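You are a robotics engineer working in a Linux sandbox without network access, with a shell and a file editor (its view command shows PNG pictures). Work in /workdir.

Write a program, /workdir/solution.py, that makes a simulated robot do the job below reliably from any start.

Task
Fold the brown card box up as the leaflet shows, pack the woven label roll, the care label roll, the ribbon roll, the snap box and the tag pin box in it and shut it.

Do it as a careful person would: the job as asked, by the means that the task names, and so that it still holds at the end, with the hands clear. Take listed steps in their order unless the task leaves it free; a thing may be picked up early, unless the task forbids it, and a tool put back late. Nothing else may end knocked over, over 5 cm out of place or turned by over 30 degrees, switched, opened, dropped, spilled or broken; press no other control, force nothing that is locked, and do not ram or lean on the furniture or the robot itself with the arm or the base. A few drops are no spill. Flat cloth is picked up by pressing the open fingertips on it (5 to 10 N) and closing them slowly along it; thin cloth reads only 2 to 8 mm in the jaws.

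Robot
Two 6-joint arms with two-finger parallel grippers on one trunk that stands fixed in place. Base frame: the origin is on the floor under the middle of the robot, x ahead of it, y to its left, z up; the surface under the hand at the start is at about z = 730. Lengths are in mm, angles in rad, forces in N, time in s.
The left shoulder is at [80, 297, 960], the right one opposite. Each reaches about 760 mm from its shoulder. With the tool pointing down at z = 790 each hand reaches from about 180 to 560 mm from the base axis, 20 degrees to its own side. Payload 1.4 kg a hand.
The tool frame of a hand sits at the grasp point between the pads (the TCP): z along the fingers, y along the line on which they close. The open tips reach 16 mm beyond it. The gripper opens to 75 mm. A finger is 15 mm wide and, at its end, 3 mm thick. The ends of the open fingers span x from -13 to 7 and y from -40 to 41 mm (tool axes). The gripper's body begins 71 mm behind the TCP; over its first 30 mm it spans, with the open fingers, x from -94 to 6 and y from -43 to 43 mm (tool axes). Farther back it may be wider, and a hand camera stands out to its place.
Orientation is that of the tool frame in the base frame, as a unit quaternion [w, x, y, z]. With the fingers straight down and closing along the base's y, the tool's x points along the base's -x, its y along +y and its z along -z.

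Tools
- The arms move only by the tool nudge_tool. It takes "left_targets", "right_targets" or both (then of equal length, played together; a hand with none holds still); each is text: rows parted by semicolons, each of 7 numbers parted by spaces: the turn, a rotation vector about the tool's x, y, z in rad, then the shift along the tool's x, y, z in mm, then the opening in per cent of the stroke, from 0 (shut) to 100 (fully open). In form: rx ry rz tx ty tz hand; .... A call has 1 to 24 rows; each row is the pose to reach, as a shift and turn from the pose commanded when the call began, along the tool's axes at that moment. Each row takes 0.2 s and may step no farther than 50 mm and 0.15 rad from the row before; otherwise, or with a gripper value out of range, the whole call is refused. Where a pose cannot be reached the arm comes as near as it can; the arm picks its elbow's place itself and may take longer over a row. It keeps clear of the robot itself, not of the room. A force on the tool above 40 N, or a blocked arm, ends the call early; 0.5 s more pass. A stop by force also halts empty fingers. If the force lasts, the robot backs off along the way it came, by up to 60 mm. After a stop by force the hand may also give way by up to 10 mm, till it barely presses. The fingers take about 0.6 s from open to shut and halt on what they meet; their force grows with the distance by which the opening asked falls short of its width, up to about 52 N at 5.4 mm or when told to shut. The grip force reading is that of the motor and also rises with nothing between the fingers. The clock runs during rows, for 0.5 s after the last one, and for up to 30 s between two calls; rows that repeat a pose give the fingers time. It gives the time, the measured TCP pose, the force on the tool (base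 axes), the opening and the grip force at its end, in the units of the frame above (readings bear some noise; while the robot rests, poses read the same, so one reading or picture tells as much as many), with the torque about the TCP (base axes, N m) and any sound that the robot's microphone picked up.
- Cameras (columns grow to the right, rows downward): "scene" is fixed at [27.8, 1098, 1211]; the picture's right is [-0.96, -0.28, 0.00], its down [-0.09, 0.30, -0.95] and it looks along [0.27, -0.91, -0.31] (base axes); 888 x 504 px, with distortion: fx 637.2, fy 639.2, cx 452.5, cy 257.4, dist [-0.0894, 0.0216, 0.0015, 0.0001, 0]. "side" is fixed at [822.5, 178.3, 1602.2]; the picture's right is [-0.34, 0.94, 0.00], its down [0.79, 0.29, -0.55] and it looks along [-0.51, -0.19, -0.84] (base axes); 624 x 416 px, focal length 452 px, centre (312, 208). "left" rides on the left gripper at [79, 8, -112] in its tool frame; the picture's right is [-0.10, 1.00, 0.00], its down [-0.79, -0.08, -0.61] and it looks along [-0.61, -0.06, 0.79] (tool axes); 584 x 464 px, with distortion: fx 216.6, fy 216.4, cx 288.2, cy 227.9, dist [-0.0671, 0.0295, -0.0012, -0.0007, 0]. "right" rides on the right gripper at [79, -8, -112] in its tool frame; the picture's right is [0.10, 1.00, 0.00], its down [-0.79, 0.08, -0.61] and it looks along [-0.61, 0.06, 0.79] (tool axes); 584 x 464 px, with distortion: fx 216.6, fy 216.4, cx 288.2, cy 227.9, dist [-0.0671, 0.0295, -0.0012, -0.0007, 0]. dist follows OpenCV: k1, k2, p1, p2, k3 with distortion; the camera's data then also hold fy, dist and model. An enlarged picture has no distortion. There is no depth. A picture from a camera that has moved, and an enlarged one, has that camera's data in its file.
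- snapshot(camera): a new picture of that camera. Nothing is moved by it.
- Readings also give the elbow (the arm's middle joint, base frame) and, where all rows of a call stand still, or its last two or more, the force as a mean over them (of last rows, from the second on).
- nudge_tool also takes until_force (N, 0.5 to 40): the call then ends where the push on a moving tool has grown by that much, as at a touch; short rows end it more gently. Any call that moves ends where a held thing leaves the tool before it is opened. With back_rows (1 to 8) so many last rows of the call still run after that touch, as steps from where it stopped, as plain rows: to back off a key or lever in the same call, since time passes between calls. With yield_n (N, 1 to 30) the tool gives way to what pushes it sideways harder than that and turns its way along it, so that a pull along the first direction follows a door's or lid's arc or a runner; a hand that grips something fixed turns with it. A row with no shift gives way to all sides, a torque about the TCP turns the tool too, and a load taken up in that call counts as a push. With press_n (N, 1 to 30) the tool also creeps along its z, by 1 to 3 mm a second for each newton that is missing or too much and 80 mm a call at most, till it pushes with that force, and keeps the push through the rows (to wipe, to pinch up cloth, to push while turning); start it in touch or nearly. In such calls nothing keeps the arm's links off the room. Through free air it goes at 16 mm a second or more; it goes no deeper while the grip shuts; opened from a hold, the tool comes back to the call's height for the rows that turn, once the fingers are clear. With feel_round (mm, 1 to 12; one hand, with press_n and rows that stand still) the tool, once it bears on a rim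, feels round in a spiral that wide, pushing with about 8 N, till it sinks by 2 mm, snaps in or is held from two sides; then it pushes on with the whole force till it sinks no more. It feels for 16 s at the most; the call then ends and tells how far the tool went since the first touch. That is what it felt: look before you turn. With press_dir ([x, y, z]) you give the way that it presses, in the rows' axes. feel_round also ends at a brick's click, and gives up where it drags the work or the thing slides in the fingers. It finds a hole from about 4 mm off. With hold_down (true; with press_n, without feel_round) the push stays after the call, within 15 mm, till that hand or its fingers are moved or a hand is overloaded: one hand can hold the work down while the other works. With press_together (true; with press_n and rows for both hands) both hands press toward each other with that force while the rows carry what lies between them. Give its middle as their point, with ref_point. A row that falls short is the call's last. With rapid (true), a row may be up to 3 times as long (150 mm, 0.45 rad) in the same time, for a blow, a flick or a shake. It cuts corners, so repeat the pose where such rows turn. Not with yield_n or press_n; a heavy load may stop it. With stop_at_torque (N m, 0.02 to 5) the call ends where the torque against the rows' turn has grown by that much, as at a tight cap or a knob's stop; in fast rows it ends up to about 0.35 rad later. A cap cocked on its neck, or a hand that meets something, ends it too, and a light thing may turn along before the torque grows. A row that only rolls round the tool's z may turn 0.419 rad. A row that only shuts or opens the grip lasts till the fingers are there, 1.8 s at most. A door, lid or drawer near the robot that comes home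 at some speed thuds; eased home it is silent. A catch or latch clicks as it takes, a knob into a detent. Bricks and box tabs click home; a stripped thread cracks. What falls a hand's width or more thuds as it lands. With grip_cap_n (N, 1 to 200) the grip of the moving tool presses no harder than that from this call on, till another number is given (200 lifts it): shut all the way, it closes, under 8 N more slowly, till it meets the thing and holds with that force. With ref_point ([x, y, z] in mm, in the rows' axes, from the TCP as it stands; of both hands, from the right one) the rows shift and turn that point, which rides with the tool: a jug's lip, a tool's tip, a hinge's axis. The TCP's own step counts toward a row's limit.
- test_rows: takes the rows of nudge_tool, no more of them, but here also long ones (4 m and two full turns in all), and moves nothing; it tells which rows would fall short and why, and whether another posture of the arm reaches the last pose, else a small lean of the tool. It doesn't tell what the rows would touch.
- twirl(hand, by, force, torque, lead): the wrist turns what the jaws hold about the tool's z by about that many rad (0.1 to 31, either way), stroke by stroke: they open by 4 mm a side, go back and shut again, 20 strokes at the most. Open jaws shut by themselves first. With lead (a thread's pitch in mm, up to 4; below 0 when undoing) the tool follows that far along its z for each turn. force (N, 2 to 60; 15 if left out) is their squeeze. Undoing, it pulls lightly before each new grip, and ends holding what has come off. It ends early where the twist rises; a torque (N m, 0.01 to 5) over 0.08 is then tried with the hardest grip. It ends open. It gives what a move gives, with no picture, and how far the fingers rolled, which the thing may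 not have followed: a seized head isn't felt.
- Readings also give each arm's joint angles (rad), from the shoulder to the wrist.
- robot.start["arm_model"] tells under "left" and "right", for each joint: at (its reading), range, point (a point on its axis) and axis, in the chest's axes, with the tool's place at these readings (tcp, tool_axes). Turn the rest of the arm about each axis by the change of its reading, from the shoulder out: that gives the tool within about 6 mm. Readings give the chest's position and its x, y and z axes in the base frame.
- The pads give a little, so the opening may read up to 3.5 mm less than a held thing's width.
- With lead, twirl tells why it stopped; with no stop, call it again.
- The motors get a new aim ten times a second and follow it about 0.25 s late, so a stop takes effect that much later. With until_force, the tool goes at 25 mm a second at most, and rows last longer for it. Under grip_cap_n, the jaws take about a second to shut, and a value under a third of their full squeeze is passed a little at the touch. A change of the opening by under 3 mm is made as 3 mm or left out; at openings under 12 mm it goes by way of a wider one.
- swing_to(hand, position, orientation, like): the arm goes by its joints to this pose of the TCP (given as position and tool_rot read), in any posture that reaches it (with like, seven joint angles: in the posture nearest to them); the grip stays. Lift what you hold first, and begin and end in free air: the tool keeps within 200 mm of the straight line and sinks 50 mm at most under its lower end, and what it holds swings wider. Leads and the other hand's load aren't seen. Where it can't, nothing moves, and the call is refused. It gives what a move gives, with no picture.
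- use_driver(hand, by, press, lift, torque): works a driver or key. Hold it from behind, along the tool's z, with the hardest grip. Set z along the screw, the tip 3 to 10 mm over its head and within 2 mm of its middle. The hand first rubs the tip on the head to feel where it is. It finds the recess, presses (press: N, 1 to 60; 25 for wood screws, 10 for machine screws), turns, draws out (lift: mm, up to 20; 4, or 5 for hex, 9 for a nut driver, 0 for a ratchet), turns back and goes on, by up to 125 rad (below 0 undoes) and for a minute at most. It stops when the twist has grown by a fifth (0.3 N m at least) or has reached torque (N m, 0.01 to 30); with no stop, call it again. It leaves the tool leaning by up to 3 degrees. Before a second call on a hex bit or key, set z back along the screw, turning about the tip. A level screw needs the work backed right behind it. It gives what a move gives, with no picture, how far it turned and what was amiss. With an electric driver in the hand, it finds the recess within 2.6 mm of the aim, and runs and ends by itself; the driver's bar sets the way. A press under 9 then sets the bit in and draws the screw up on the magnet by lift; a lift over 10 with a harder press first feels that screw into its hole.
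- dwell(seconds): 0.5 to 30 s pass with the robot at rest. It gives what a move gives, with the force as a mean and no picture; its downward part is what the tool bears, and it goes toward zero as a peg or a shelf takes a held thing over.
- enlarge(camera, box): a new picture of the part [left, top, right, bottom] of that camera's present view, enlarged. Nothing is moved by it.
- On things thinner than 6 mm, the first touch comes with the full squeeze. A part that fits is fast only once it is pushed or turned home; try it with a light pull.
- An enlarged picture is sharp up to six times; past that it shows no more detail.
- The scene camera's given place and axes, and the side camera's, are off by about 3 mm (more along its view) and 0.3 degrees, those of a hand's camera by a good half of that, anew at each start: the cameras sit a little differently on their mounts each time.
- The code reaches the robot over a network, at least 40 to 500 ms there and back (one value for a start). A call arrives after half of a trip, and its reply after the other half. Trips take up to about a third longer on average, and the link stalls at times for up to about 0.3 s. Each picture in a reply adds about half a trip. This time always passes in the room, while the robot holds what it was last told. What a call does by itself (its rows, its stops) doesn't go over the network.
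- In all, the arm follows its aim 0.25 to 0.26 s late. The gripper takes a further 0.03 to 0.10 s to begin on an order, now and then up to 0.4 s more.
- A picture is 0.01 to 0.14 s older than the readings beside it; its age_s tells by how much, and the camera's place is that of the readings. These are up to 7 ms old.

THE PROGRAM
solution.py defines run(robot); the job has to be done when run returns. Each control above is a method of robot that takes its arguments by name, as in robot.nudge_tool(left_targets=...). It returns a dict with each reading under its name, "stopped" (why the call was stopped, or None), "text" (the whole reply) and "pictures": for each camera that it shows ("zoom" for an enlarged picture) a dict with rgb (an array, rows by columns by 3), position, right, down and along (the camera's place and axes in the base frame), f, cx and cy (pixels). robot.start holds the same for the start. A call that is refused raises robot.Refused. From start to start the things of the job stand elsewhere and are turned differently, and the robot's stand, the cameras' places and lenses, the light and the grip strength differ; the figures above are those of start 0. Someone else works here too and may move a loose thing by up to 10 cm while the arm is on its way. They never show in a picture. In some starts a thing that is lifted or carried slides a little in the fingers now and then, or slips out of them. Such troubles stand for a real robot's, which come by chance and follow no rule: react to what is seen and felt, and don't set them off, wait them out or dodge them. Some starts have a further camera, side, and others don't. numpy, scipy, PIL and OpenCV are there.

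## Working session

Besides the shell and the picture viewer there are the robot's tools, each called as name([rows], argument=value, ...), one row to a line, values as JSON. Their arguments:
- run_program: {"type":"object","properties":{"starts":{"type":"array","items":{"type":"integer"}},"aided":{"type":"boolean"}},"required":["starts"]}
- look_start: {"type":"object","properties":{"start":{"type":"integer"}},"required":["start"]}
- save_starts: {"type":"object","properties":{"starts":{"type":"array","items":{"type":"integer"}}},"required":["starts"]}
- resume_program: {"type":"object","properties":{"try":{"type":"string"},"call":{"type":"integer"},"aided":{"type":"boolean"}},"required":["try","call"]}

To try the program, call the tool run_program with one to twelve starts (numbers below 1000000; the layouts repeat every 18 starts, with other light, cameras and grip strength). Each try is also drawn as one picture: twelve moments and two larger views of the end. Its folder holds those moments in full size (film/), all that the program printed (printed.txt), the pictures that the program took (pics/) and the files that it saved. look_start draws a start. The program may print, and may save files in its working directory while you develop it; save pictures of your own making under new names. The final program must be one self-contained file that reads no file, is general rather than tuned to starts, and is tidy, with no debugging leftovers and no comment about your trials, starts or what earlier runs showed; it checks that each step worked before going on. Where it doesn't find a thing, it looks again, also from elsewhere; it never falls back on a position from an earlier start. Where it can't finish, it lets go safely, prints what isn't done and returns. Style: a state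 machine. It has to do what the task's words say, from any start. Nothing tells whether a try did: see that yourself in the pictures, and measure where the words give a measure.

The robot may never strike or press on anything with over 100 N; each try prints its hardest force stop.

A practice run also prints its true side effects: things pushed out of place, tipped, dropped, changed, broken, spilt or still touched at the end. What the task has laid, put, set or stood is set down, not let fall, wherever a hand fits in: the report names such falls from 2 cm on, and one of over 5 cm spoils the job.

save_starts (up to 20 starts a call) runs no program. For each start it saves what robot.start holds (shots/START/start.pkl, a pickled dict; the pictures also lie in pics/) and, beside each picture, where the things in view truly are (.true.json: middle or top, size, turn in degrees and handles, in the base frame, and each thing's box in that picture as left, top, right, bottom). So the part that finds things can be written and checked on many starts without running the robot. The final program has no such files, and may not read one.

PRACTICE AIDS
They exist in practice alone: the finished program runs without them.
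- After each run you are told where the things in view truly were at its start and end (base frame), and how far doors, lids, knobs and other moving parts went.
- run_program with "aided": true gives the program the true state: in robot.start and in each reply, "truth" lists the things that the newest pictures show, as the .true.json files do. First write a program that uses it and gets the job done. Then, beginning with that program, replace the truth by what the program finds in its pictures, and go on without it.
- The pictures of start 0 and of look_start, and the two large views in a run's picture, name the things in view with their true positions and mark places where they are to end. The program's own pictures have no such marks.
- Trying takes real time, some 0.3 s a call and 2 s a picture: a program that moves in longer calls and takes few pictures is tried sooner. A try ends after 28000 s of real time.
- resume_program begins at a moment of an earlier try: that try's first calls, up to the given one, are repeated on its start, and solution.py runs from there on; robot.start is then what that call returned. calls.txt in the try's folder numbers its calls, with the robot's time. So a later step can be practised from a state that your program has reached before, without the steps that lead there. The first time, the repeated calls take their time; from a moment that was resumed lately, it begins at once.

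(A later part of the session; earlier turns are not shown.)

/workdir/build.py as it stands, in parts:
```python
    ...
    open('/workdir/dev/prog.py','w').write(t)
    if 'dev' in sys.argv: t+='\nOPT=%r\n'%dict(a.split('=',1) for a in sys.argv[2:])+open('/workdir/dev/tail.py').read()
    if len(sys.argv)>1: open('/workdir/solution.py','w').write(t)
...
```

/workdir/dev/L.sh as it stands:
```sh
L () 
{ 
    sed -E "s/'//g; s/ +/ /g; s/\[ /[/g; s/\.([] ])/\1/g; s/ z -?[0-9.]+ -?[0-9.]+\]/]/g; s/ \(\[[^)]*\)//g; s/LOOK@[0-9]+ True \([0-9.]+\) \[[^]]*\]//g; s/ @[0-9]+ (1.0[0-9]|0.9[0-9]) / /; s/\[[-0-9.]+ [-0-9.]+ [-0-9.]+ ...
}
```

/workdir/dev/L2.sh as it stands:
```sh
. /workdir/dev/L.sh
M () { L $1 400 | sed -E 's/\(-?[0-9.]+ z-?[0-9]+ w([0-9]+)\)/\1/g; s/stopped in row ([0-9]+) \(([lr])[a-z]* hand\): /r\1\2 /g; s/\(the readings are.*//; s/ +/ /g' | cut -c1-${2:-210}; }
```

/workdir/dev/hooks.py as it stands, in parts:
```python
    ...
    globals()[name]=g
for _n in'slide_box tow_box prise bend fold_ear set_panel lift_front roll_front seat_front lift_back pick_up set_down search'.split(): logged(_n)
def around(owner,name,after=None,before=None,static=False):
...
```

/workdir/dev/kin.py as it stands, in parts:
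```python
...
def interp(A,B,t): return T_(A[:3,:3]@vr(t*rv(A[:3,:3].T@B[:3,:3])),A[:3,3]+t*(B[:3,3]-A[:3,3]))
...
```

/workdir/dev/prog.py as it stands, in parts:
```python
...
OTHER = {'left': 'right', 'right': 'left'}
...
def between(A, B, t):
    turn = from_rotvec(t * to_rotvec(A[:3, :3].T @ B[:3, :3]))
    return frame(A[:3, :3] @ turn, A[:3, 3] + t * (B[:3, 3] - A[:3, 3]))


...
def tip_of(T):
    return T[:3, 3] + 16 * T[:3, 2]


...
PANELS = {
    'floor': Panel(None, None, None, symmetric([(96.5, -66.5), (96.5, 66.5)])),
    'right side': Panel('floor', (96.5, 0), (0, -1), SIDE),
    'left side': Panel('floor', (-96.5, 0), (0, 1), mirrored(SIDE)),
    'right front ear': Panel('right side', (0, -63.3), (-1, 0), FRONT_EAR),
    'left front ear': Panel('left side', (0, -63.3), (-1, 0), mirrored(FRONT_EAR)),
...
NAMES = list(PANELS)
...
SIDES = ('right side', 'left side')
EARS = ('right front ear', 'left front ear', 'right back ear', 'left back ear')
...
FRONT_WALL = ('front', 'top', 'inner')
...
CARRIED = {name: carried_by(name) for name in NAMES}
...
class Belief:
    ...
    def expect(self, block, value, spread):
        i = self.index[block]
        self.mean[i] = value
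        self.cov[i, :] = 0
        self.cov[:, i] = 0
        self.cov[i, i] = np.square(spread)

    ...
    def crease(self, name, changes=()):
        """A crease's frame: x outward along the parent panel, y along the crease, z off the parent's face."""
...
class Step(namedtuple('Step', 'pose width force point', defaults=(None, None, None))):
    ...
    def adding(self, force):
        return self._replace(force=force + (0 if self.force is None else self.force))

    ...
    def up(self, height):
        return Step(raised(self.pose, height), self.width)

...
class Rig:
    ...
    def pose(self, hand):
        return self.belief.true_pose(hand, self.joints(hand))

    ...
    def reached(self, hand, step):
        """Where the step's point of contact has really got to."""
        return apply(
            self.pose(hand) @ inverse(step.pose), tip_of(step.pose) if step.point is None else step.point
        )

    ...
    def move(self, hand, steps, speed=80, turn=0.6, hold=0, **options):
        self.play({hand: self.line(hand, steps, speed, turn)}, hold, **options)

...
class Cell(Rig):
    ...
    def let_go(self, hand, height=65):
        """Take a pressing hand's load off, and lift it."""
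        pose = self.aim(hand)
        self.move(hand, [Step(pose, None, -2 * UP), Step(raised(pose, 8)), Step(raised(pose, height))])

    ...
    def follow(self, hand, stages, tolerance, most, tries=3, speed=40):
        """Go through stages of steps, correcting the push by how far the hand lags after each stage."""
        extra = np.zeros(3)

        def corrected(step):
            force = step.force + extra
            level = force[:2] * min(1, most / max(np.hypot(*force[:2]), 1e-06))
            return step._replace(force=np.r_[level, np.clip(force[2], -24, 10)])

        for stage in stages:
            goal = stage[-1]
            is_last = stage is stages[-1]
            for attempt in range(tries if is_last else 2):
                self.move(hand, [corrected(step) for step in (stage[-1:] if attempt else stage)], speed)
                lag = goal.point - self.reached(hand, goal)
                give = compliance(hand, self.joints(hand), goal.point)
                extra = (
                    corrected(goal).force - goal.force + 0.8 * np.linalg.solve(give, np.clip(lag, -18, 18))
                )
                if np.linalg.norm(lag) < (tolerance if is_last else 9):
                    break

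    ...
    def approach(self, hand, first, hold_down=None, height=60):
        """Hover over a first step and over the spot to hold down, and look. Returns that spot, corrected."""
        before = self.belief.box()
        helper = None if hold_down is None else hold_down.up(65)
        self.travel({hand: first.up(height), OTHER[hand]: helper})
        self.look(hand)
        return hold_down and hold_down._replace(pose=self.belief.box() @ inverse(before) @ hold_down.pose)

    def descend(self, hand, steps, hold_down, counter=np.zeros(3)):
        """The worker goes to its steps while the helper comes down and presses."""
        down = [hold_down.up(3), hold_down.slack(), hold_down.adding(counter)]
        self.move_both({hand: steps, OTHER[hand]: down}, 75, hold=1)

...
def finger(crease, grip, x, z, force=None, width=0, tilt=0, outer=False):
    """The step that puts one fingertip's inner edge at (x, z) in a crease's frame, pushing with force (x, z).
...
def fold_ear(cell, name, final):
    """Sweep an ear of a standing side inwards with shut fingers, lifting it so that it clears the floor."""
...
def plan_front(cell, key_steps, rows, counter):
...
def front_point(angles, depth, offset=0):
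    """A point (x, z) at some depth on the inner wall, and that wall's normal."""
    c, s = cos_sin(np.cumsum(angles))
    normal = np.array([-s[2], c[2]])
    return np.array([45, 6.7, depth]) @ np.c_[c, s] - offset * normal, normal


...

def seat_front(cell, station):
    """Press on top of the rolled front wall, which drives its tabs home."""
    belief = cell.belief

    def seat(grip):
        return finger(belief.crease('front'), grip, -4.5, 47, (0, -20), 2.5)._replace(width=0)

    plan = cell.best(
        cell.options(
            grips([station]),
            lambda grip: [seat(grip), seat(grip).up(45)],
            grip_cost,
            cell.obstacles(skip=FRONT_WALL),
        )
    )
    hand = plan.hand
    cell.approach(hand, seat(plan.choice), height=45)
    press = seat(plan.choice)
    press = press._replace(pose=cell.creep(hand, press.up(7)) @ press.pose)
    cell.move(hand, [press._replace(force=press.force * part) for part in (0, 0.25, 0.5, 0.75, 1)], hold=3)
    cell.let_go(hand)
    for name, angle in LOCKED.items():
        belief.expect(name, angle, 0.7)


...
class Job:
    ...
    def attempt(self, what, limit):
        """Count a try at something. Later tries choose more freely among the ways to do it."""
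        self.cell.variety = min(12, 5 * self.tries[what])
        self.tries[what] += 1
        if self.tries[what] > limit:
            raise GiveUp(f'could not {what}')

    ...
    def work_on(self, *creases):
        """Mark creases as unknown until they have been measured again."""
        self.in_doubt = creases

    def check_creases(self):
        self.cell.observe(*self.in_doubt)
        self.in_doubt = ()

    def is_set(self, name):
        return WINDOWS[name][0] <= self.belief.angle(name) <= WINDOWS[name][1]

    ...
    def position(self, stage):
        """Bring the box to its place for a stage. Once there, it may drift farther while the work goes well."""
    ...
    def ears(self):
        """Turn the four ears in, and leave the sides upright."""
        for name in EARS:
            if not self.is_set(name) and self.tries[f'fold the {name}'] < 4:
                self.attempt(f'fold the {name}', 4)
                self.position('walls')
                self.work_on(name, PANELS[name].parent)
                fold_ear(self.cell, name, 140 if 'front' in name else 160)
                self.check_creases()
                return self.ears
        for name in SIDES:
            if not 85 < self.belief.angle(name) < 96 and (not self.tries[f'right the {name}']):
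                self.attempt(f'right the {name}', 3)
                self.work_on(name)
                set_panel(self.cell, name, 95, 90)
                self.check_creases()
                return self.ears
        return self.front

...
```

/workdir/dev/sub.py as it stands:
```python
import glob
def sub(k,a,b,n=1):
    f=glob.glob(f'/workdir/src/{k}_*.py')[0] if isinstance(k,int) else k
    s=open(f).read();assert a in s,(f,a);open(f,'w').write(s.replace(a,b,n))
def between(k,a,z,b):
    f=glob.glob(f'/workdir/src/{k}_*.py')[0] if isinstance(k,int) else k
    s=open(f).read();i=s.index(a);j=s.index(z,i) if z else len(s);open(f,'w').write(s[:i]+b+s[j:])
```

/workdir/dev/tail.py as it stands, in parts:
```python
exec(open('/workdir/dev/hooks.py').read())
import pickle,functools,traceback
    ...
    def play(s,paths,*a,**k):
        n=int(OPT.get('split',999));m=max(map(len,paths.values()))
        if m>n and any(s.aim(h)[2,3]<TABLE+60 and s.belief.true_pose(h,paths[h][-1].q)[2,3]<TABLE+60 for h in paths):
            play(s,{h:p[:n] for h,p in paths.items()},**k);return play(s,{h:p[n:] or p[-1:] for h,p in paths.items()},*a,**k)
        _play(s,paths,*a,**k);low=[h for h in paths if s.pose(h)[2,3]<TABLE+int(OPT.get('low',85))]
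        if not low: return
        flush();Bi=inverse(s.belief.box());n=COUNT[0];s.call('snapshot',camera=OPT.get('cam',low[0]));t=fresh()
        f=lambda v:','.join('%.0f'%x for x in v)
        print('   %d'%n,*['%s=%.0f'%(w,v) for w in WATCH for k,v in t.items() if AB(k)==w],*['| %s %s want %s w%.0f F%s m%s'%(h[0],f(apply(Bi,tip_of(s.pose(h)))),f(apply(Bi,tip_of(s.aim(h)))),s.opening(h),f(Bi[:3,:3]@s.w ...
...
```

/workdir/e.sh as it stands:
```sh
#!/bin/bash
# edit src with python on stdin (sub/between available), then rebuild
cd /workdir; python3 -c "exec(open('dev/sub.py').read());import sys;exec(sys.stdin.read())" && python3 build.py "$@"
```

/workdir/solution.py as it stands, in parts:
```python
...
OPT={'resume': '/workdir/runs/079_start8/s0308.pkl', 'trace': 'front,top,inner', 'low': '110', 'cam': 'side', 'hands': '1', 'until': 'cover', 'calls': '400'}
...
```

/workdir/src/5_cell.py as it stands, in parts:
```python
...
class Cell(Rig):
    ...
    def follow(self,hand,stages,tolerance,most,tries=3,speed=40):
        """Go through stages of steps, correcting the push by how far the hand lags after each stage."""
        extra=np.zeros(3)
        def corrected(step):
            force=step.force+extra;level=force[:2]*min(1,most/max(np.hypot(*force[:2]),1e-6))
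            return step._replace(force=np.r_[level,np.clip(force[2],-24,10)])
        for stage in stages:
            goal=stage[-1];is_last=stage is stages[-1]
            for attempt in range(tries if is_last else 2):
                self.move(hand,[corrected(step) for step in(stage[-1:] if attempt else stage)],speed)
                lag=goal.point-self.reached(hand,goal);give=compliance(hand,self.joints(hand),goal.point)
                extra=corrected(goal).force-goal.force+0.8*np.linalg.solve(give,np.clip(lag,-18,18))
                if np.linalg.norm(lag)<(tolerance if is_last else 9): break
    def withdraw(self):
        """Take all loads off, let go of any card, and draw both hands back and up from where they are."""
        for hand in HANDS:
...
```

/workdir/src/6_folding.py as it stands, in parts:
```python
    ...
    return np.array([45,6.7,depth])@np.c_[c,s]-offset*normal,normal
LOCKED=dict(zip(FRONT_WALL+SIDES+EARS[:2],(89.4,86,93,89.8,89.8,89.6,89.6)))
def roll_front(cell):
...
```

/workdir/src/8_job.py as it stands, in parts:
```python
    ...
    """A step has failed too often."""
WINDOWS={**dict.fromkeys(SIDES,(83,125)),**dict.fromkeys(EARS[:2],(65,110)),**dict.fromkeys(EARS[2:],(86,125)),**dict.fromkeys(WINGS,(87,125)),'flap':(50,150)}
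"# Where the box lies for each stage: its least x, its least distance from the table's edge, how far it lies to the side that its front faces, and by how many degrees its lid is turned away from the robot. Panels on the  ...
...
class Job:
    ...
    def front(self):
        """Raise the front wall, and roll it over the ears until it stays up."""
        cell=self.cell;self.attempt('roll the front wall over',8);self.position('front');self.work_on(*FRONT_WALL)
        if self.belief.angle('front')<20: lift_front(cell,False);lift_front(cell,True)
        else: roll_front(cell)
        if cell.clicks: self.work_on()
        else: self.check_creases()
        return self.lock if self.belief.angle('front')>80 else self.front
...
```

```bash
cd /workdir && ./e.sh dev resume=/workdir/runs/079_start8/s0308.pkl trace=front,top,inner,rs,ls,rfe,lfe low=110 cam=side hands=1 until=cover calls=390 <<'EOF'
between(6,'LOCKED=dict(','def seat_front(','''def crease_top(cell):
    """Bend the inner wall over the ears and press the wall's top flat, which also pulls the sides upright."""
    belief=cell.belief;crease=belief.crease('front');over=belief.angle('top')+belief.angle('inner')
    start,upright,level=np.array([(belief.angle('front'),0.8*over,0.2*over),(91,0.8*over+10,0.2*over+6),(91,54,18)])
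    def on(grip,angles,force,width=50):
        (x,z),normal=front_point(angles,33,2);tilt=np.interp(sum(angles),[60,100,130,163],[0,-0.25,-0.25,0.12])
        return finger(crease,grip,x-2*min(0,normal[0]),z,force*normal,width,tilt)
    def atop(grip,z,force): return finger(crease,grip,-6.5,z,force,31,0.12,outer=True)
    def key_steps(grip):
        first=finger(crease,grip,front_point(start,47,2)[0][0]+12,front_point(start,30)[0][1],None,50)
        return[first,on(grip,(91,30,8),7),atop(grip,46.5,(-2,-17)),first.up(45)]
    hand,grip,hold_down=plan_front(cell,key_steps,(20,38),3)
    hold_down=cell.approach(hand,key_steps(grip)[0],hold_down,45);crease=belief.crease('front')
    cell.descend(hand,key_steps(grip)[:1],hold_down,3*crease[:3,0])
    cell.move(hand,[on(grip,start+t*(upright-start),4*min(1,0.3+t)) for t in np.linspace(0,1,9)],60)
    extra=cell.follow(hand,[[on(grip,angles,5.5) for angles in np.linspace(upright,level,6)]],3,6)
    cell.move(hand,[on(grip,level,5.5,31).adding(extra)],hold=2)
    cell.move(hand,[atop(grip,z,force) for z,force in((53,(-2,-7)),(50,(-2,-10)),(48,(-2,-14)),(46.5,(-2,-17)))],30,hold=5)
    cell.move(hand,[atop(grip,48,(-2,-5)),atop(grip,62,None),atop(grip,105,None)]);cell.let_go(OTHER[hand])
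    for name,angle in zip(FRONT_WALL,(53,55,12)): belief.expect(name,angle,3)
    for name in SIDES+EARS[:2]: belief.expect(name,85,3)
LOCKED=dict(zip(FRONT_WALL+SIDES+EARS[:2],(89.4,86,93,89.8,89.8,89.6,89.6)))
def roll_front(cell):
    """Raise the front wall with one finger, roll the inner wall down with the other, and pinch them together."""
    belief=cell.belief;crease=belief.crease('front');is_over=belief.angle('front')>80
    def at(grip,z,force=None,width=52,tilt=0,x=2.5):
        """The outer finger is at x, the inner one at height z."""
        return finger(crease,grip,x-width/np.hypot(1,tilt),z,force,width,-tilt)
    def key_steps(grip):
        first=at(grip,26,None,40,x=12) if is_over else at(grip,58,tilt=0.55,x=85)
        return[first,at(grip,58,(-4,0),tilt=0.55),at(grip,20,(0,-18),10),first.up(45)]
    hand,grip,hold_down=plan_front(cell,key_steps,(20,38),3)
    hold_down=cell.approach(hand,key_steps(grip)[0],hold_down,45);crease=belief.crease('front')
    cell.descend(hand,key_steps(grip)[:1],hold_down,3*crease[:3,0]);down=0
    if not is_over:
        upright=[at(grip,58,force,tilt=0.55,x=x) for x,force in((32,None),(2.5,(-4,0)))]
        over=[at(grip,z,(-2.5,-4),width,tilt) for z,width,tilt in((50,48,0.42),(42,44,0.28),(35,41,0.14),(28,38,0))]
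        down=4-cell.follow(hand,[upright,over],4,7,speed=60)[2]
    for width in(32,27,22,18,15,12,9,6):
        step=at(grip,np.interp(width,[12,38],[21,27]),(0,-down),width,-0.08);cell.move(hand,[step],30,hold=2,grip_cap_n=25)
        down=np.clip(down+0.2*(cell.reached(hand,step)-step.point)[2],0,9)
    for push,squeeze in((15,15),(15,11),(18,9),(20,8)):
        if cell.clicks<2: cell.move(hand,[at(grip,19,(0,-push),9,-0.08)._replace(width=6)],hold=3,grip_cap_n=squeeze)
    height=np.clip(tip_of(cell.pose(hand))[2]-crease[2,3],5,25)
    cell.move(hand,[at(grip,height,None,9,-0.08)._replace(width=6)],hold=1)
    cell.move(hand,[at(grip,height,None,30,x=12)]*4+[at(grip,75,None,30,x=12)]);cell.let_go(OTHER[hand])
    for name,angle in LOCKED.items():
        if cell.clicks or name in FRONT_WALL: belief.expect(name,angle,0.7 if cell.clicks else 4)
''')
sub(5,"if np.linalg.norm(lag)<(tolerance if is_last else 9): break\n","if np.linalg.norm(lag)<(tolerance if is_last else 9): break\n        return extra\n")
sub(5,'''correcting the push by how far the hand lags after each stage."""''','''correcting the push by the hand's lag. Returns the correction."""''')
sub(8,'''        else: roll_front(cell)
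''','''        else:
            if self.belief.angle('top')+self.belief.angle('inner')<50: crease_top(cell)
            roll_front(cell)
''')
sub('/workdir/dev/hooks.py',"roll_front seat_front","crease_top roll_front seat_front")
EOF
```

```text
3394 lines; long: [1066, 1194, 2284, 2681, 2973]
```

resume_program(try="079_start8", call=308, aided=true)

```text
start 8: the program ran to its end; ended at 669 s after 28 calls; force stops 0; side effects: trims box is still touched; picture: runs/087_start8/film.png
truly, at the start (base frame, mm): brown card box middle [393.0, 201.0, 731.0], turned 152.0 degrees; woven label roll middle [548.0, -100.0, 739.0], turned -9.0 degrees; brown card box inside top [392.0, 200.0, 733.0], turned 152.0 degrees; care label roll middle [549.0, 33.0, 740.0], turned 64.0 degrees; ribbon roll middle [640.0, 119.0, 738.0], turned -74.0 degrees; snap box middle [622.0, 363.0, 740.0], turned -149.0 degrees; tag pin box middle [557.0, 140.0, 740.0], turned 65.0 degrees; brown card box right front ear middle [330.0, 337.0, 731.0], turned to -0.0 degrees (shut 90.0, open 0.0); brown card box front wall middle [434.0, 280.0, 731.0], turned to -0.0 degrees (shut 90.0, open 0.0); brown card box wall top middle [446.0, 303.0, 731.0], turned to -0.0 degrees (shut 90.0, open 0.0); brown card box inner wall middle [458.0, 326.0, 731.0], turned to 0.0 degrees (shut 90.0, open 0.0); brown card box right side middle [287.0, 256.0, 731.0], turned to 0.0 degrees (shut 90.0, open 0.0); brown card box lid flap middle [276.0, -23.0, 731.0], turned to 0.0 degrees (shut 90.0, open 0.0); small square tray middle [320.0, 510.0, 741.0], turned -90.0 degrees; brown card box right back ear middle [246.0, 177.0, 731.0], turned to 0.0 degrees (shut 90.0, open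 0.0); brown card box left front ear middle [541.0, 227.0, 731.0], turned to -0.0 degrees (shut 90.0, open 0.0)
truly, at the end (base frame, mm): brown card box middle [375.0, 21.0, 731.0], turned -172.0 degrees; woven label roll middle [544.0, -283.0, 739.0], turned -9.0 degrees; brown card box inside top [375.0, 19.0, 733.0], turned -172.0 degrees; care label roll middle [576.0, -200.0, 740.0], turned 34.0 degrees; ribbon roll middle [640.0, 119.0, 738.0], turned -74.0 degrees; snap box middle [622.0, 363.0, 740.0], turned -149.0 degrees; tag pin box middle [608.0, 275.0, 740.0], turned 90.0 degrees; brown card box inner wall middle [362.0, 112.0, 797.0], turned to 11.7 degrees (shut 90.0, open 0.0); brown card box wall top middle [362.0, 113.0, 771.0], turned to 29.3 degrees (shut 90.0, open 0.0); brown card box back wall middle [386.0, -68.0, 731.0], turned to 0.1 degrees (shut 90.0, open 0.0); brown card box front wall middle [364.0, 100.0, 750.0], turned to 53.7 degrees (shut 90.0, open 0.0); brown card box right back ear middle [309.0, -52.0, 757.0], turned to 90.5 degrees (shut 90.0, open 0.0); brown card box left back ear middle [457.0, -33.0, 758.0], turned to 87.8 degrees (shut 90.0, open 0.0); brown card box right side middle [276.0, 7.0, 754.0], turned to 81.4 degrees (shut 90.0, open 0.0); brown card box right front ear middle [294.0, 78.0, 758.0], turned to 81.2 degrees (shut 90.0, open 0.0); brown card box left front ear middle [437.0, 97.0, 758.0], turned to 80.8 degrees (shut 90.0, open 0.0)
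truly, parts that move: brown card box right front ear turns from 90 (shut) to 0 (open) degrees: -0 at the start, -0 to 120.9 on the way, 81.2 at the end; brown card box front wall turns from 90 (shut) to 0 (open) degrees: -0 at the start, -0 to 96.3 on the way, 53.7 at the end; brown card box wall top turns from 90 (shut) to 0 (open) degrees: -0 at the start, -0 to 53.5 on the way, 29.3 at the end; brown card box inner wall turns from 90 (shut) to 0 (open) degrees: 0 at the start, 0 to 28 on the way, 11.7 at the end; brown card box right side turns from 90 (shut) to 0 (open) degrees: 0 at the start, 0 to 81.4 on the way, 81.4 at the end; brown card box lid flap turns from 90 (shut) to 0 (open) degrees: 0 at the start, 0 to 0 on the way, 0 at the end; brown card box right back ear turns from 90 (shut) to 0 (open) degrees: 0 at the start, 0 to 90.6 on the way, 90.5 at the end; brown card box left front ear turns from 90 (shut) to 0 (open) degrees: -0 at the start, -0 to 121.4 on the way, 80.8 at the end
```

```bash
cd /workdir && cat runs/087_start8/printed.txt | cut -c1-150 | head -70
```

```text
[308]
> crease_top L s25 (0,0,1,0) R s16 ([378 -26 747 z 0.2 0.5],7.3) gap39
   309 front=44 top=10 inner=1 rs=71 ls=79 lfe=77 | r 5,41,62 want 0,38,66 w0 F0,0,0 m-2,-1,-2
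LOOK@312 True (0.688,0.688) [ 2.3 -2.7 -0.2]
   313 front=43 top=10 inner=1 rs=71 ls=79 | l -0,-170,60 want 0,-169,61 w50 F0,0,0 m-1,-1,2
   315 front=93 top=19 inner=8 rs=70 rfe=100 lfe=104 | l -1,-70,76 want 0,-76,76 w49 F0,4,-2 m3,-5,0
   317 front=96 top=53 inner=13 rs=75 rfe=121 lfe=121 | l -1,-48,61 want 0,-55,63 w50 F-0,2,-5 m2,-3,4
   319 front=96 top=53 inner=13 rs=75 rfe=121 lfe=121 | l -0,-50,62 want 0,-55,63 w50 F-0,1,-5 m2,-3,4
   321 front=96 top=54 inner=12 rs=75 rfe=119 lfe=120 | l -0,-51,63 want 0,-55,63 w50 F-0,0,-4 m3,-3,4
   323 front=95 top=53 inner=10 rs=76 rfe=113 lfe=114 | l -1,-47,63 want 0,-45,62 w33 F-0,-0,-3 m1,-1,5
   325 front=94 top=53 inner=28 rs=80 rfe=118 lfe=118 | l -1,-42,52 want 0,-45,45 w31 F-0,2,-17 m1,-5,20
   328 front=54 top=29 inner=12 rs=81 rfe=81 lfe=81 | r -1,36,73 want 0,38,66 w0 F0,0,0 m0,1,-2
> roll_front L s25 (0,0,1,0) R s25 ([379 -23 749 z 0.2 0.2],3.3) gap34
   330 front=54 top=29 inner=12 rs=81 rfe=81 lfe=81 | l 2,-134,89 want 0,-129,90 w52 F0,0,0 m-2,1,-0
   332 front=54 top=29 inner=12 rs=81 rfe=81 lfe=81 | l -3,-130,91 want 0,-129,90 w52 F0,0,0 m-3,0,-0
   335 front=54 top=29 inner=12 rs=81 rfe=81 lfe=81 | l -1,-131,42 want 0,-129,45 w52 F0,0,0 m-0,-0,2
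  File "solution.py", line 2308, in roll_front
    down = 4 - cell.follow(hand, [upright, over], 4, 7, speed=60)[2]
               ~~~~~~~~~~~^^^^^^^^^^^^^^^^^^^^^^^^^^^^^^^^^^^^^^^
  File "solution.py", line 1507, in follow
    self.move(hand, [corrected(step) for step in (stage[-1:] if attempt else stage)], speed)
                     ~~~~~~~~~^^^^^^
  File "solution.py", line 1499, in corrected
    force = step.force + extra
            ~~~~~~~~~~~^~~~~~~
TypeError: unsupported operand type(s) for +: 'NoneType' and 'float'

                                                                                                                                                      
```

```bash
cd /workdir && . dev/L2.sh; for r in runs/072_start0 runs/072_start7 runs/079_start{1,2,3,5,6,8}; do echo $r; M $r 400 | grep -E "(fold_ear|set_panel)" | sed -E 's/ [LR] s-?[0-9]+( \([^)]*\))?//g' | cut -c1-150; done
```

```text
runs/072_start0
[165]> fold_ear right front ear 140 gap50 363,16,188 rs=94 rfe=99/94
[180]> fold_ear left front ear 140 gap32 364,17,188 ls=77/77 rfe=99 lfe=75/75
[195]> fold_ear right back ear 160 gap38 364,15,187 rs=84 rfe=99/55 rbe=90/90
[210]> fold_ear left back ear 160 gap48 365,16,187 ls=74/73 rfe=99 lbe=88/87
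[225]> set_panel right side 95 364,18,188 rs=91 rfe=99/55
[235]> set_panel left side 95 371,12,188 ls=86/86 rfe=99
runs/072_start7
[183]> fold_ear right front ear 140 gap33 390,27,-175 rs=85/85 rfe=80/78
[198]> fold_ear left front ear 140 gap97 391,25,-175 ls=78/78 lfe=71/72
[213]> fold_ear right back ear 160 gap35 393,28,-175 rs=77 rbe=96/96
[227]> fold_ear left back ear 160 gap31 394,27,-175 ls=71/71 lbe=88/87
[242]> set_panel right side 95 391,30,-175 rs=90
[252]> set_panel left side 95 394,25,-176 ls=85/85
runs/079_start1
[236]> fold_ear right front ear 140 gap31 SHORT@244 12 377,24,187 rs=95 rfe=94/94
[253]> fold_ear left front ear 140 gap88 379,22,187 ls=75/74 lfe=79/80
[268]> fold_ear right back ear 160 gap35 377,24,188 rs=82 rfe=94/55 rbe=94/94
[282]> fold_ear left back ear 160 gap36 STOP@286 r11l the force
[295]> fold_ear left back ear 160 gap63 STOP@299 r11l the force
[308]> fold_ear left back ear 160 gap72 375,18,188 ls=73/73 lbe=91/91
[323]> set_panel right side 95 376,22,189 rs=89 rfe=94/48
[333]> set_panel left side 95 379,17,189 ls=85/85 rfe=94
runs/079_start2
[147]> fold_ear right front ear 140 gap40 377,39,-172 rs=79 rfe=75/76
[162]> fold_ear left front ear 140 gap69 378,38,-172 ls=77/77 lfe=75/77
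[177]> fold_ear right back ear 160 gap46 376,36,-172 rs=76 rbe=88/87
[192]> fold_ear left back ear 160 gap62 377,37,-173 ls=73/72 lbe=86/86
[207]> set_panel right side 95 377,39,-172 rs=85
[217]> fold_ear left back ear 160 gap37 378,40,-172 ls=73/72 lbe=92/92
[232]> set_panel left side 95 382,34,-173 ls=85/84
runs/079_start3
[131]> fold_ear right front ear 140 gap33 380,42,187 rs=78 rfe=81/78
[146]> fold_ear left front ear 140 gap44 382,42,187 ls=77/76 lfe=75/75
[161]> fold_ear right back ear 160 gap46 381,40,187 rs=74 rbe=92/91
[176]> fold_ear left back ear 160 gap37 382,42,187 ls=75/74 lbe=82/82
[191]> fold_ear left back ear 160 gap29 382,41,187 ls=74/74 lbe=87/87
[206]> set_panel right side 95 382,42,187 rs=85
[216]> set_panel left side 95 385,38,187 ls=87/86
runs/079_start5
[268]> fold_ear right front ear 140 gap37 LOOK@271 True (0.465,0.912) @284 0.64 367,42,179 rs=79 rfe=74/72 lfe=-6/-12
[284]> fold_ear left front ear 140 gap34 LOOK@287 False (0.19,0.403,0.344) [-4.7 -2.2 0 ]
> fold_ear left front ear 140 gap60 LOOK@309 True (0.656,0.444,0.65) @321 0.73 377,32,183 ls=76/77 lfe=71/74
[321]> fold_ear right back ear 160 gap36 @336 0.71 375,34,184 rs=74 rbe=86/88
[336]> fold_ear right back ear 160 gap62 @351 0.70 377,33,183 rs=74 rbe=92/94
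[351]> fold_ear left back ear 160 gap42 @366 0.77 374,33,185 ls=70/74 lbe=89/88
[366]> set_panel right side 95 @376 0.77 379,35,183 rs=87
[376]> set_panel left side 95 @386 0.75 383,30,183 ls=81/85
runs/079_start6
[307]> fold_ear right front ear 140 gap49 370,27,190 rs=94/94 rfe=99
[322]> fold_ear left front ear 140 gap42 371,27,191 ls=74/73 lfe=72/73
[337]> fold_ear right back ear 160 gap46 370,25,190 rs=83 rfe=99/55 rbe=91/91
[351]> fold_ear left back ear 160 gap44 372,25,190 ls=72/72 rfe=99 lbe=91/90
[366]> set_panel right side 95 371,27,190 rs=90 rfe=99/55
[376]> set_panel left side 95 376,22,189 ls=85/84 rfe=99
runs/079_start8
[191]> fold_ear right front ear 140 gap57 368,22,188 rs=95 rfe=96/94
[206]> fold_ear left front ear 140 gap74 STOP@211 r3l the force 
[220]> fold_ear left front ear 140 gap40 369,22,188 ls=77/77 lfe=77/77
[235]> fold_ear right back ear 160 gap77 368,21,188 rs=83 rfe=96/55 rbe=91/91
[248]> fold_ear left back ear 160 gap53 369,21,188 ls=74/73 rfe=96 lbe=88/88
[263]> set_panel right side 95 372,23,189 rs=91 rfe=96/55
[273]> set_panel left side 95 376,19,188 ls=85/85 rfe=96
```

```bash
cd /workdir && ./e.sh dev resume=/workdir/runs/079_start8/s0191.pkl trace=front,top,inner,rs,ls,rfe,lfe from=262 low=110 cam=side hands=1 until=cover calls=420 <<'EOF'
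sub(6,"finger(crease,grip,-6.5,z,force,31,0.12,outer=True)","finger(crease,grip,-6.5,z,force,24,0.05,outer=True)")
sub(6,"((53,(-2,-7)),(50,(-2,-10)),(48,(-2,-14)),(46.5,(-2,-17)))","((53,(1.5,-6)),(50,(2.5,-9)),(48,(2.5,-13)),(46.5,(1,-16)))")
sub(6,"atop(grip,46.5,(-2,-17))","atop(grip,46.5,(1,-16))")
sub(6,"atop(grip,48,(-2,-5))","atop(grip,48,(0,-5))")
sub(6,"for x,force in((32,None),(2.5,(-4,0)))","for x,force in((32,(0,0)),(2.5,(-4,0)))")
sub(8,"**dict.fromkeys(EARS[:2],(65,110))","**dict.fromkeys(EARS[:2],(80,110))")
sub(8,'''        for name in EARS:
            if not self.is_set(name) and self.tries[f'fold the {name}']<4:
                self.attempt(f'fold the {name}',4);self.position('walls');self.work_on(name,PANELS[name].parent)
                fold_ear(self.cell,name,140 if 'front' in name else 160);self.check_creases()''','''        for name in EARS[::-1]:
            if not self.is_set(name) and self.tries[f'fold the {name}']<4:
                self.attempt(f'fold the {name}',4);self.position('walls');self.work_on(*(NAMES[i] for i in CARRIED[PANELS[name].parent]))
                fold_ear(self.cell,name,158 if 'front' in name else 161);self.check_creases()''')
sub('/workdir/dev/tail.py',"        if not low: return\n","        if not low or COUNT[0]<int(OPT.get('from',0)): return\n")
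EOF
```

```text
3394 lines; long: [1066, 1194, 2284, 2681, 2973]
```

resume_program(try="079_start8", call=191, aided=true)

```text
start 8: the program ran to its end; ended at 771 s after 243 calls; force stops 0; side effects: none; picture: runs/088_start8/film.png
truly, at the start (base frame, mm): brown card box middle [393.0, 201.0, 731.0], turned 152.0 degrees; woven label roll middle [548.0, -100.0, 739.0], turned -9.0 degrees; brown card box inside top [392.0, 200.0, 733.0], turned 152.0 degrees; care label roll middle [549.0, 33.0, 740.0], turned 64.0 degrees; ribbon roll middle [640.0, 119.0, 738.0], turned -74.0 degrees; snap box middle [622.0, 363.0, 740.0], turned -149.0 degrees; tag pin box middle [557.0, 140.0, 740.0], turned 65.0 degrees; brown card box right front ear middle [330.0, 337.0, 731.0], turned to -0.0 degrees (shut 90.0, open 0.0); brown card box front wall middle [434.0, 280.0, 731.0], turned to -0.0 degrees (shut 90.0, open 0.0); brown card box wall top middle [446.0, 303.0, 731.0], turned to -0.0 degrees (shut 90.0, open 0.0); brown card box inner wall middle [458.0, 326.0, 731.0], turned to 0.0 degrees (shut 90.0, open 0.0); brown card box right side middle [287.0, 256.0, 731.0], turned to 0.0 degrees (shut 90.0, open 0.0); brown card box lid flap middle [276.0, -23.0, 731.0], turned to 0.0 degrees (shut 90.0, open 0.0); small square tray middle [320.0, 510.0, 741.0], turned -90.0 degrees; brown card box right back ear middle [246.0, 177.0, 731.0], turned to 0.0 degrees (shut 90.0, open 0.0); brown card box left front ear middle [541.0, 227.0, 731.0], turned to -0.0 degrees (shut 90.0, open 0.0)
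truly, at the end (base frame, mm): brown card box middle [371.0, 25.0, 732.0], turned -173.0 degrees; woven label roll middle [544.0, -283.0, 739.0], turned -9.0 degrees; brown card box inside top [371.0, 23.0, 733.0], turned -173.0 degrees; care label roll middle [576.0, -200.0, 740.0], turned 34.0 degrees; ribbon roll middle [640.0, 119.0, 738.0], turned -74.0 degrees; snap box middle [622.0, 363.0, 740.0], turned -149.0 degrees; tag pin box middle [608.0, 275.0, 740.0], turned 90.0 degrees; brown card box inner wall middle [362.0, 98.0, 786.0], turned to 34.5 degrees (shut 90.0, open 0.0); brown card box wall top middle [360.0, 117.0, 770.0], turned to 58.2 degrees (shut 90.0, open 0.0); brown card box right back ear middle [308.0, -44.0, 754.0], turned to 96.7 degrees (shut 90.0, open 0.0); brown card box left back ear middle [452.0, -30.0, 756.0], turned to 89.3 degrees (shut 90.0, open 0.0); brown card box back wall middle [382.0, -64.0, 732.0], turned to 0.2 degrees (shut 90.0, open 0.0); brown card box front wall middle [361.0, 104.0, 749.0], turned to 52.3 degrees (shut 90.0, open 0.0); brown card box right side middle [275.0, 13.0, 754.0], turned to 90.0 degrees (shut 90.0, open 0.0); brown card box left front ear middle [433.0, 96.0, 757.0], turned to 89.0 degrees (shut 90.0, open 0.0); brown card box lid middle [392.0, -147.0, 732.0], turned to -0.2 degrees (shut 90.0, open 0.0)
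truly, parts that move: brown card box right front ear turns from 90 (shut) to 0 (open) degrees: -0 at the start, -78.9 to 165.3 on the way, 89.5 at the end; brown card box front wall turns from 90 (shut) to 0 (open) degrees: -0 at the start, -0.1 to 91.1 on the way, 52.3 at the end; brown card box wall top turns from 90 (shut) to 0 (open) degrees: -0 at the start, -0.1 to 99.1 on the way, 58.2 at the end; brown card box inner wall turns from 90 (shut) to 0 (open) degrees: 0 at the start, -0.7 to 61 on the way, 34.5 at the end; brown card box right side turns from 90 (shut) to 0 (open) degrees: 0 at the start, 0 to 161.5 on the way, 90 at the end; brown card box lid flap turns from 90 (shut) to 0 (open) degrees: 0 at the start, 0 to 0.2 on the way, 0.2 at the end; brown card box right back ear turns from 90 (shut) to 0 (open) degrees: 0 at the start, -78.9 to 172 on the way, 96.7 at the end; brown card box left front ear turns from 90 (shut) to 0 (open) degrees: -0 at the start, -26.6 to 165.1 on the way, 89 at the end
```

```bash
cd /workdir && cat runs/088_start8/printed.txt | cut -c1-150 | head -100
```

```text
[191]
> fold_ear left back ear 161 R s25 (R,0.4,20.1) L s25 ([358 121 749 z -0.1 -0.2],3.3) gap53
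  @206  1.00 370,23,188  ls=75/74 lfe=-12/-13 lbe=90/90
[206]
> fold_ear right back ear 161 R s23 (R,0,26.3) L s25 ([357 117 749 z 0.0 -0.0],0) gap32
  @220  1.00 369,23,188  rs=84 rfe=-40 rbe=97/97
[220]
> fold_ear left front ear 158 L s24 (R,0,15.4) R s25 ([389 -125 749 z 0.0 0.0],0) gap74
  @235  0.99 370,24,187  ls=81/81 lfe=92/93 lbe=89/90
[235]
> fold_ear right front ear 158 L s-3 (R,0,26.6) R s25 ([439 -119 749 z 0.0 0.0],0) gap34
  @250  1.00 369,24,188  rs=85 rfe=94/93 rbe=97/97
[250]
> set_panel right side 95 L s25 (0,0,1,0)
  @260  1.00 370,25,188  rs=91
[260]
> set_panel left side 95 L s23 (0,0.25,-1,0)
   262 front=0 top=1 inner=0 ls=81 rfe=93 lfe=93 | l -97,3,63 want -98,4,66 w34 F0,0,0 m5,-4,0
   265 front=0 top=1 inner=0 ls=81 rfe=93 lfe=93 | l -96,4,8 want -98,4,11 w34 F0,0,0 m0,0,2
   267 front=0 top=1 inner=0 ls=92 rfe=93 lfe=93 | l -86,1,7 want -95,4,11 w2 F0,0,-2 m-4,2,1
   269 front=0 top=1 inner=0 ls=85 rfe=93 lfe=93 | l -101,5,74 want -96,4,71 w30 F0,0,0 m1,-0,-1
  @274  1.00 373,22,188  ls=85/85
[274]
[274]
> lift_front False L s25 (0,0,1,0) R s25 ([376 -25 749 z 0.2 0.2],2.65) gap43
   275 front=0 top=1 inner=0 rs=90 rfe=93 lfe=93 | l 3,-144,65 want 0,-141,64 w60 F0,0,0 m-3,0,-1
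   277 front=0 top=1 inner=0 rs=90 rfe=93 lfe=93 | l -2,-141,65 want 0,-141,64 w60 F0,0,0 m-3,0,-2
   280 front=0 top=1 inner=0 rs=90 rfe=93 lfe=93 | l 2,-143,1 want 0,-141,4 w60 F0,0,-2 m-1,-2,4
   282 front=-0 top=0 inner=0 rs=90 rfe=93 lfe=93 | l 1,-129,2 want 0,-132,4 w61 F0,5,-2 m3,-8,2
   284 front=14 top=17 inner=14 rs=90 rfe=93 lfe=93 | l 0,-114,49 want 0,-122,42 w61 F-0,8,1 m-1,-6,-1
   286 front=0 top=3 inner=-1 rs=90 ls=85 rfe=93 | l -2,-141,64 want 0,-146,64 w60 F0,0,0 m1,1,-1
   288 front=0 top=3 inner=-1 rs=90 rfe=93 lfe=93 | r -2,42,66 want 0,45,66 w0 F0,0,0 m-0,-0,-2
> lift_front True L s25 (0,0,1,0) R s22 ([377 -30 748 z 0.0 0.3],5.3) gap34
   290 front=0 top=3 inner=-1 rs=90 rfe=93 lfe=93 | l -1,-138,63 want 0,-141,64 w60 F0,0,0 m2,-1,0
   292 front=0 top=3 inner=-1 rs=90 rfe=93 lfe=93 | l -1,-138,63 want 0,-141,64 w60 F0,0,0 m3,-2,-0
   295 front=0 top=3 inner=-1 rs=90 rfe=93 lfe=93 | l -0,-136,2 want 0,-141,4 w60 F0,0,-2 m-1,-0,2
   297 front=-0 top=3 inner=-1 rs=90 rfe=93 lfe=93 | l 0,-129,3 want 0,-132,4 w61 F-0,5,-2 m2,-6,0
   299 front=50 top=16 inner=11 rs=90 rfe=93 lfe=93 | l 0,-77,81 want 0,-86,73 w61 F0,5,1 m2,-5,3
   301 front=83 top=12 inner=6 rs=90 rfe=93 lfe=93 | l -1,-36,89 want 0,-49,84 w60 F-0,5,0 m3,-5,0
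   303 front=83 top=11 inner=6 rs=90 rfe=93 lfe=93 | l -2,-36,88 want 0,-49,84 w60 F-0,3,-1 m2,-3,2
   305 front=85 top=10 inner=5 rs=90 rfe=93 lfe=93 | l -2,-36,84 want 0,-35,85 w60 F-0,2,-2 m4,-5,1
   307 front=85 top=10 inner=5 rs=90 rfe=93 lfe=93 | l -2,-36,84 want 0,-35,85 w60 F-0,2,-2 m4,-5,0
   310 front=47 top=6 inner=1 rs=90 ls=85 | r -4,44,69 want 0,45,66 w0 F0,0,0 m-0,-1,-2
  @315  1.00 372,21,188  front=46/47 top=4/6 inner=4/1
[315]
> crease_top L s25 (0,0,1,0) R s16 ([374 -24 747 z 0.2 0.5],7.3) gap47
   316 front=47 top=6 inner=1 rs=90 ls=85 rfe=93 | r 6,42,63 want 0,38,66 w0 F0,0,0 m-3,-2,-0
   320 front=47 top=6 inner=1 rs=90 ls=85 rfe=93 | l -2,-167,63 want 0,-167,62 w50 F0,0,0 m-0,-0,1
   322 front=91 top=19 inner=12 rs=90 rfe=99 lfe=97 | l -2,-71,76 want 0,-77,76 w49 F-0,4,-2 m3,-6,2
   324 front=91 top=66 inner=12 rs=90 rfe=102 lfe=99 | l -2,-50,57 want 0,-55,63 w50 F-0,2,-5 m2,-4,3
   326 front=91 top=66 inner=12 rs=90 rfe=102 lfe=99 | l -1,-51,58 want 0,-55,63 w50 F0,1,-3 m1,-3,3
   328 front=91 top=64 inner=9 rs=90 rfe=99 lfe=98 | l -1,-53,62 want 0,-55,63 w50 F0,0,-1 m2,-3,2
   330 front=89 top=60 inner=7 rs=90 rfe=93 lfe=94 | l -1,-49,65 want 0,-45,62 w31 F0,-0,-0 m1,-2,3
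   332 front=79 top=95 inner=9 rs=90 rfe=93 lfe=89 | l -2,-53,42 want 0,-48,46 w24 F0,-1,-16 m0,0,17
   335 front=52 top=52 inner=1 rs=90 rfe=93 lfe=89 | r -4,37,69 want 0,38,66 w0 F0,0,0 m0,1,-1
> roll_front L s25 (0,0,1,0) R s25 ([374 -21 749 z 0.2 0.2],3.3) gap34
   337 front=52 top=52 inner=1 rs=90 ls=85 lfe=89 | l 4,-135,87 want 0,-129,90 w52 F0,0,0 m-3,1,-1
   339 front=52 top=52 inner=1 rs=90 ls=85 lfe=89 | l -0,-130,89 want 0,-129,90 w52 F0,0,0 m-4,1,-0
   342 front=52 top=52 inner=1 rs=90 rfe=93 lfe=89 | l -2,-130,45 want 0,-129,45 w52 F0,0,0 m-1,-0,1
   344 front=91 top=67 inner=3 rs=90 rfe=96 lfe=97 | l -3,-43,49 want 0,-46,45 w52 F0,4,0 m3,-6,2
   346 front=91 top=97 inner=14 rs=92 rfe=96 lfe=96 | l -3,-47,32 want 0,-50,28 w38 F0,2,-5 m2,-5,7
   348 front=91 top=97 inner=14 rs=92 rfe=96 lfe=96 | l -3,-47,31 want 0,-50,28 w38 F0,2,-6 m1,-4,8
   350 front=91 top=98 inner=14 rs=92 rfe=96 lfe=96 | l -3,-48,31 want 0,-50,28 w38 F1,2,-7 m2,-4,8
   352 front=91 top=98 inner=23 rs=92 rfe=95 lfe=95 | l -3,-52,29 want 0,-53,27 w34 F0,0,-8 m2,-2,8
   354 front=91 top=99 inner=35 rs=92 rfe=93 lfe=93 | l -5,-57,27 want 0,-56,26 w27 F0,0,-8 m-2,2,9
   356 front=91 top=99 inner=45 rs=92 rfe=93 lfe=93 | l -5,-59,27 want 0,-58,24 w22 F0,0,-8 m-2,3,10
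   358 front=91 top=99 inner=54 rs=92 rfe=92 lfe=92 | l -5,-61,26 want 0,-60,23 w19 F0,0,-9 m-2,2,9
   360 front=91 top=98 inner=57 rs=92 rfe=92 lfe=92 | l -5,-61,26 want 0,-62,22 w18 F0,0,-9 m-1,2,9
   362 front=91 top=98 inner=58 rs=92 rfe=92 lfe=92 | l -5,-61,26 want 0,-63,21 w18 F0,0,-9 m-0,2,9
   364 front=91 top=98 inner=58 rs=92 rfe=92 lfe=92 | l -5,-61,26 want 0,-65,21 w18 F0,0,-9 m-1,1,9
   366 front=91 top=97 inner=58 rs=92 rfe=92 lfe=92 | l -5,-61,26 want 0,-66,21 w18 F0,0,-9 m-1,3,10
   368 front=91 top=97 inner=58 rs=92 rfe=92 lfe=92 | l -4,-60,24 want 0,-65,19 w18 F0,0,-15 m3,-3,18
   370 front=91 top=97 inner=58 rs=92 rfe=92 lfe=92 | l -4,-60,24 want 0,-65,19 w18 F0,0,-15 m2,-3,18
   372 front=91 top=97 inner=58 rs=92 rfe=92 lfe=92 | l -4,-61,24 want 0,-65,19 w18 F0,0,-18 m3,-2,21
   374 front=91 top=97 inner=58 rs=92 rfe=92 lfe=92 | l -4,-61,24 want 0,-65,19 w18 F0,0,-20 m3,-2,22
   376 front=91 top=97 inner=58 rs=92 rfe=92 lfe=92 | l -3,-61,27 want 0,-65,24 w18 F0,0,0 m1,-0,-3
   378 front=52 top=58 inner=33 rs=90 rfe=90 lfe=89 | l -3,-62,76 want 0,-64,75 w30 F0,0,0 m1,1,-1
   380 front=52 top=58 inner=33 rs=90 rfe=89 lfe=89 | r -2,37,66 want 0,38,66 w0 F0,0,0 m-0,-0,-2
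  @385  0.97 373,20,187  rfe=85 lfe=85/89 front=50/52 top=45/58 inner=49/33
[385]
> roll_front L s25 (15,0,1,0) R s25 ([375 -20 749 z 0.2 0.2],3.3) gap27
   386 front=52 top=58 inner=33 rs=90 ls=85 rfe=89 | l 12,-131,91 want 15,-129,90 w52 F0,0,0 m-3,1,-1
   388 front=52 top=58 inner=33 rs=90 ls=85 rfe=89 | l 11,-130,92 want 15,-129,90 w52 F0,0,0 m-3,1,-1
   391 front=52 top=58 inner=33 rs=90 ls=85 rfe=89 | l 14,-130,45 want 15,-129,45 w52 F0,0,0 m-1,1,1
   393 front=91 top=57 inner=33 rs=90 rfe=93 lfe=95 | l 13,-44,48 want 15,-46,45 w52 F0,4,0 m3,-7,4
   395 front=91 top=81 inner=41 rs=90 rfe=94 lfe=94 | l 14,-47,26 want 15,-50,28 w39 F0,2,-4 m3,-4,4
   397 front=91 top=88 inner=46 rs=90 rfe=93 lfe=93 | l 15,-54,25 want 15,-53,27 w32 F0,0,-4 m3,-3,1
STOP@399 stopped in row 3 (left hand): the held t
   400 front=90 top=92 inner=51 rs=90 rfe=93 lfe=93 | l 12,-58,24 want 15,-56,26 w26 F0,0,-3 m-0,1,3
STOP@402 stopped in row 3 (left hand): the held t
   403 front=91 top=96 inner=56 rs=90 rfe=92 lfe=92 | l 12,-60,25 want 15,-58,24 w21 F0,0,-3 m-2,2,2
   405 front=90 top=96 inner=59 rs=90 rfe=92 lfe=92 | l 12,-61,25 want 15,-60,23 w19 F0,0,-3 m-2,2,3
   407 front=91 top=96 inner=60 rs=90 rfe=92 lfe=92 | l 12,-62,25 want 15,-62,22 w18 F0,0,-3 m-2,2,3
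   409 front=91 top=96 inner=60 rs=90 rfe=92 lfe=92 | l 12,-62,25 want 15,-63,21 w18 F0,0,-4 m-0,1,4
   411 front=91 top=96 inner=60 rs=90 rfe=92 lfe=92 | l 12,-62,25 want 15,-65,21 w18 F0,0,-5 m-1,3,4
   413 front=91 top=95 inner=61 rs=90 rfe=92 lfe=92 | l 12,-62,25 want 15,-66,21 w18 F0,0,-5 m-1,3,5
   415 front=91 top=95 inner=61 rs=90 rfe=92 lfe=92 | l 13,-62,23 want 15,-65,19 w18 F0,0,-15 m3,-2,19
   417 front=91 top=95 inner=61 rs=90 rfe=92 lfe=92 | l 13,-62,23 want 15,-65,19 w18 F0,0,-15 m2,-2,19
   419 front=91 top=95 inner=61 rs=90 rfe=92 lfe=92 | l 13,-62,23 want 15,-65,19 w18 F0,0,-18 m2,-1,22
   421 front=91 top=95 inner=61 rs=90 rfe=92 lfe=92 | l 13,-62,23 want 15,-65,19 w18 F0,0,-20 m3,-2,22
```

```bash
cd /workdir && ./e.sh dev resume=/workdir/runs/088_start8/s0315.pkl trace=front,top,inner,rs,ls,rfe,lfe low=110 cam=side hands=1 until=cover calls=400 <<'EOF'
between(6,'def crease_top(cell):','def seat_front(','''LOCKED=dict(zip(FRONT_WALL+SIDES+EARS[:2],(89.4,86,93,89.8,89.8,89.6,89.6)))
def roll_front(cell):
    """Raise the front wall, roll the inner wall down behind it with one finger, and pinch the two together."""
    belief=cell.belief;crease=belief.crease('front');front,top,inner=(belief.angle(name) for name in FRONT_WALL)
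    def at(grip,z,force=None,width=52,tilt=0,x=2.5):
        """The outer finger is at x, the inner one at height z."""
        return finger(crease,grip,x-width/np.hypot(1,tilt),z,force,width,-tilt)
    def on_inner(grip,angles,force):
        (x,z),normal=front_point(angles,33,2);return finger(crease,grip,x,z,force*normal,52,-0.55)
    def way_up(grip):
        if front>80: return[at(grip,26,None,40,x=12)]
        if top+inner>50: return[at(grip,58,(push,0),tilt=0.55,x=x) for x,push in((85,0),(32,0),(2.5,-4))]
        start=np.array([front,0.8*(top+inner),0.2*(top+inner)]);upright=np.r_[91,start[1:]+[10,6]]
        way=[*np.linspace(start,upright,6),*np.linspace(upright,(91,62,12),4)[1:]]
        return[on_inner(grip,start-[14,0,0],0)]+[on_inner(grip,angles,min(4.5,1.5+i/2)) for i,angles in enumerate(way)]
    def key_steps(grip):
        way=way_up(grip);return[way[0],way[-1],at(grip,14,(0,-18),10),way[0].up(45)]
    hand,grip,hold_down=plan_front(cell,key_steps,(20,38),3)
    hold_down=cell.approach(hand,way_up(grip)[0],hold_down,45);crease=belief.crease('front')
    cell.descend(hand,way_up(grip)[:1],hold_down,3*crease[:3,0]);down=0
    if front<=80:
        over=[at(grip,z,(-2.5,-4),width,tilt) for z,width,tilt in((50,48,0.42),(42,44,0.28),(35,41,0.14),(28,38,0))]
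        down=4-cell.follow(hand,[way_up(grip)[1:],over],5,7,2,60)[2]
    for width in(32,26,21,17,14,11,8,5):
        step=at(grip,np.interp(width,[17,38],[14,25]),(0,-down),width,-0.08);cell.move(hand,[step],30,hold=2,grip_cap_n=45)
        down=np.clip(down+0.2*(cell.reached(hand,step)-step.point)[2],0,9)
    for push,squeeze in((15,15),(15,11),(18,9),(20,8)):
        if cell.clicks<2: cell.move(hand,[at(grip,14,(0,-push),9,-0.08)._replace(width=6)],hold=3,grip_cap_n=squeeze)
    height=np.clip(tip_of(cell.pose(hand))[2]-crease[2,3],5,25)
    cell.move(hand,[at(grip,height,None,9,-0.08)._replace(width=6)],hold=1)
    cell.move(hand,[at(grip,height,None,30,x=12)]*4+[at(grip,75,None,30,x=12)]);cell.let_go(OTHER[hand])
    for name,angle in LOCKED.items():
        if cell.clicks or name in FRONT_WALL: belief.expect(name,angle,0.7 if cell.clicks else 4)
''')
sub(8,'''        else:
            if self.belief.angle('top')+self.belief.angle('inner')<50: crease_top(cell)
            roll_front(cell)
''','''        else: roll_front(cell)
''')
sub('/workdir/dev/hooks.py',"crease_top roll_front","roll_front")
EOF
```

```text
3358 lines; long: [1066, 1194, 2235, 2647, 2939]
```

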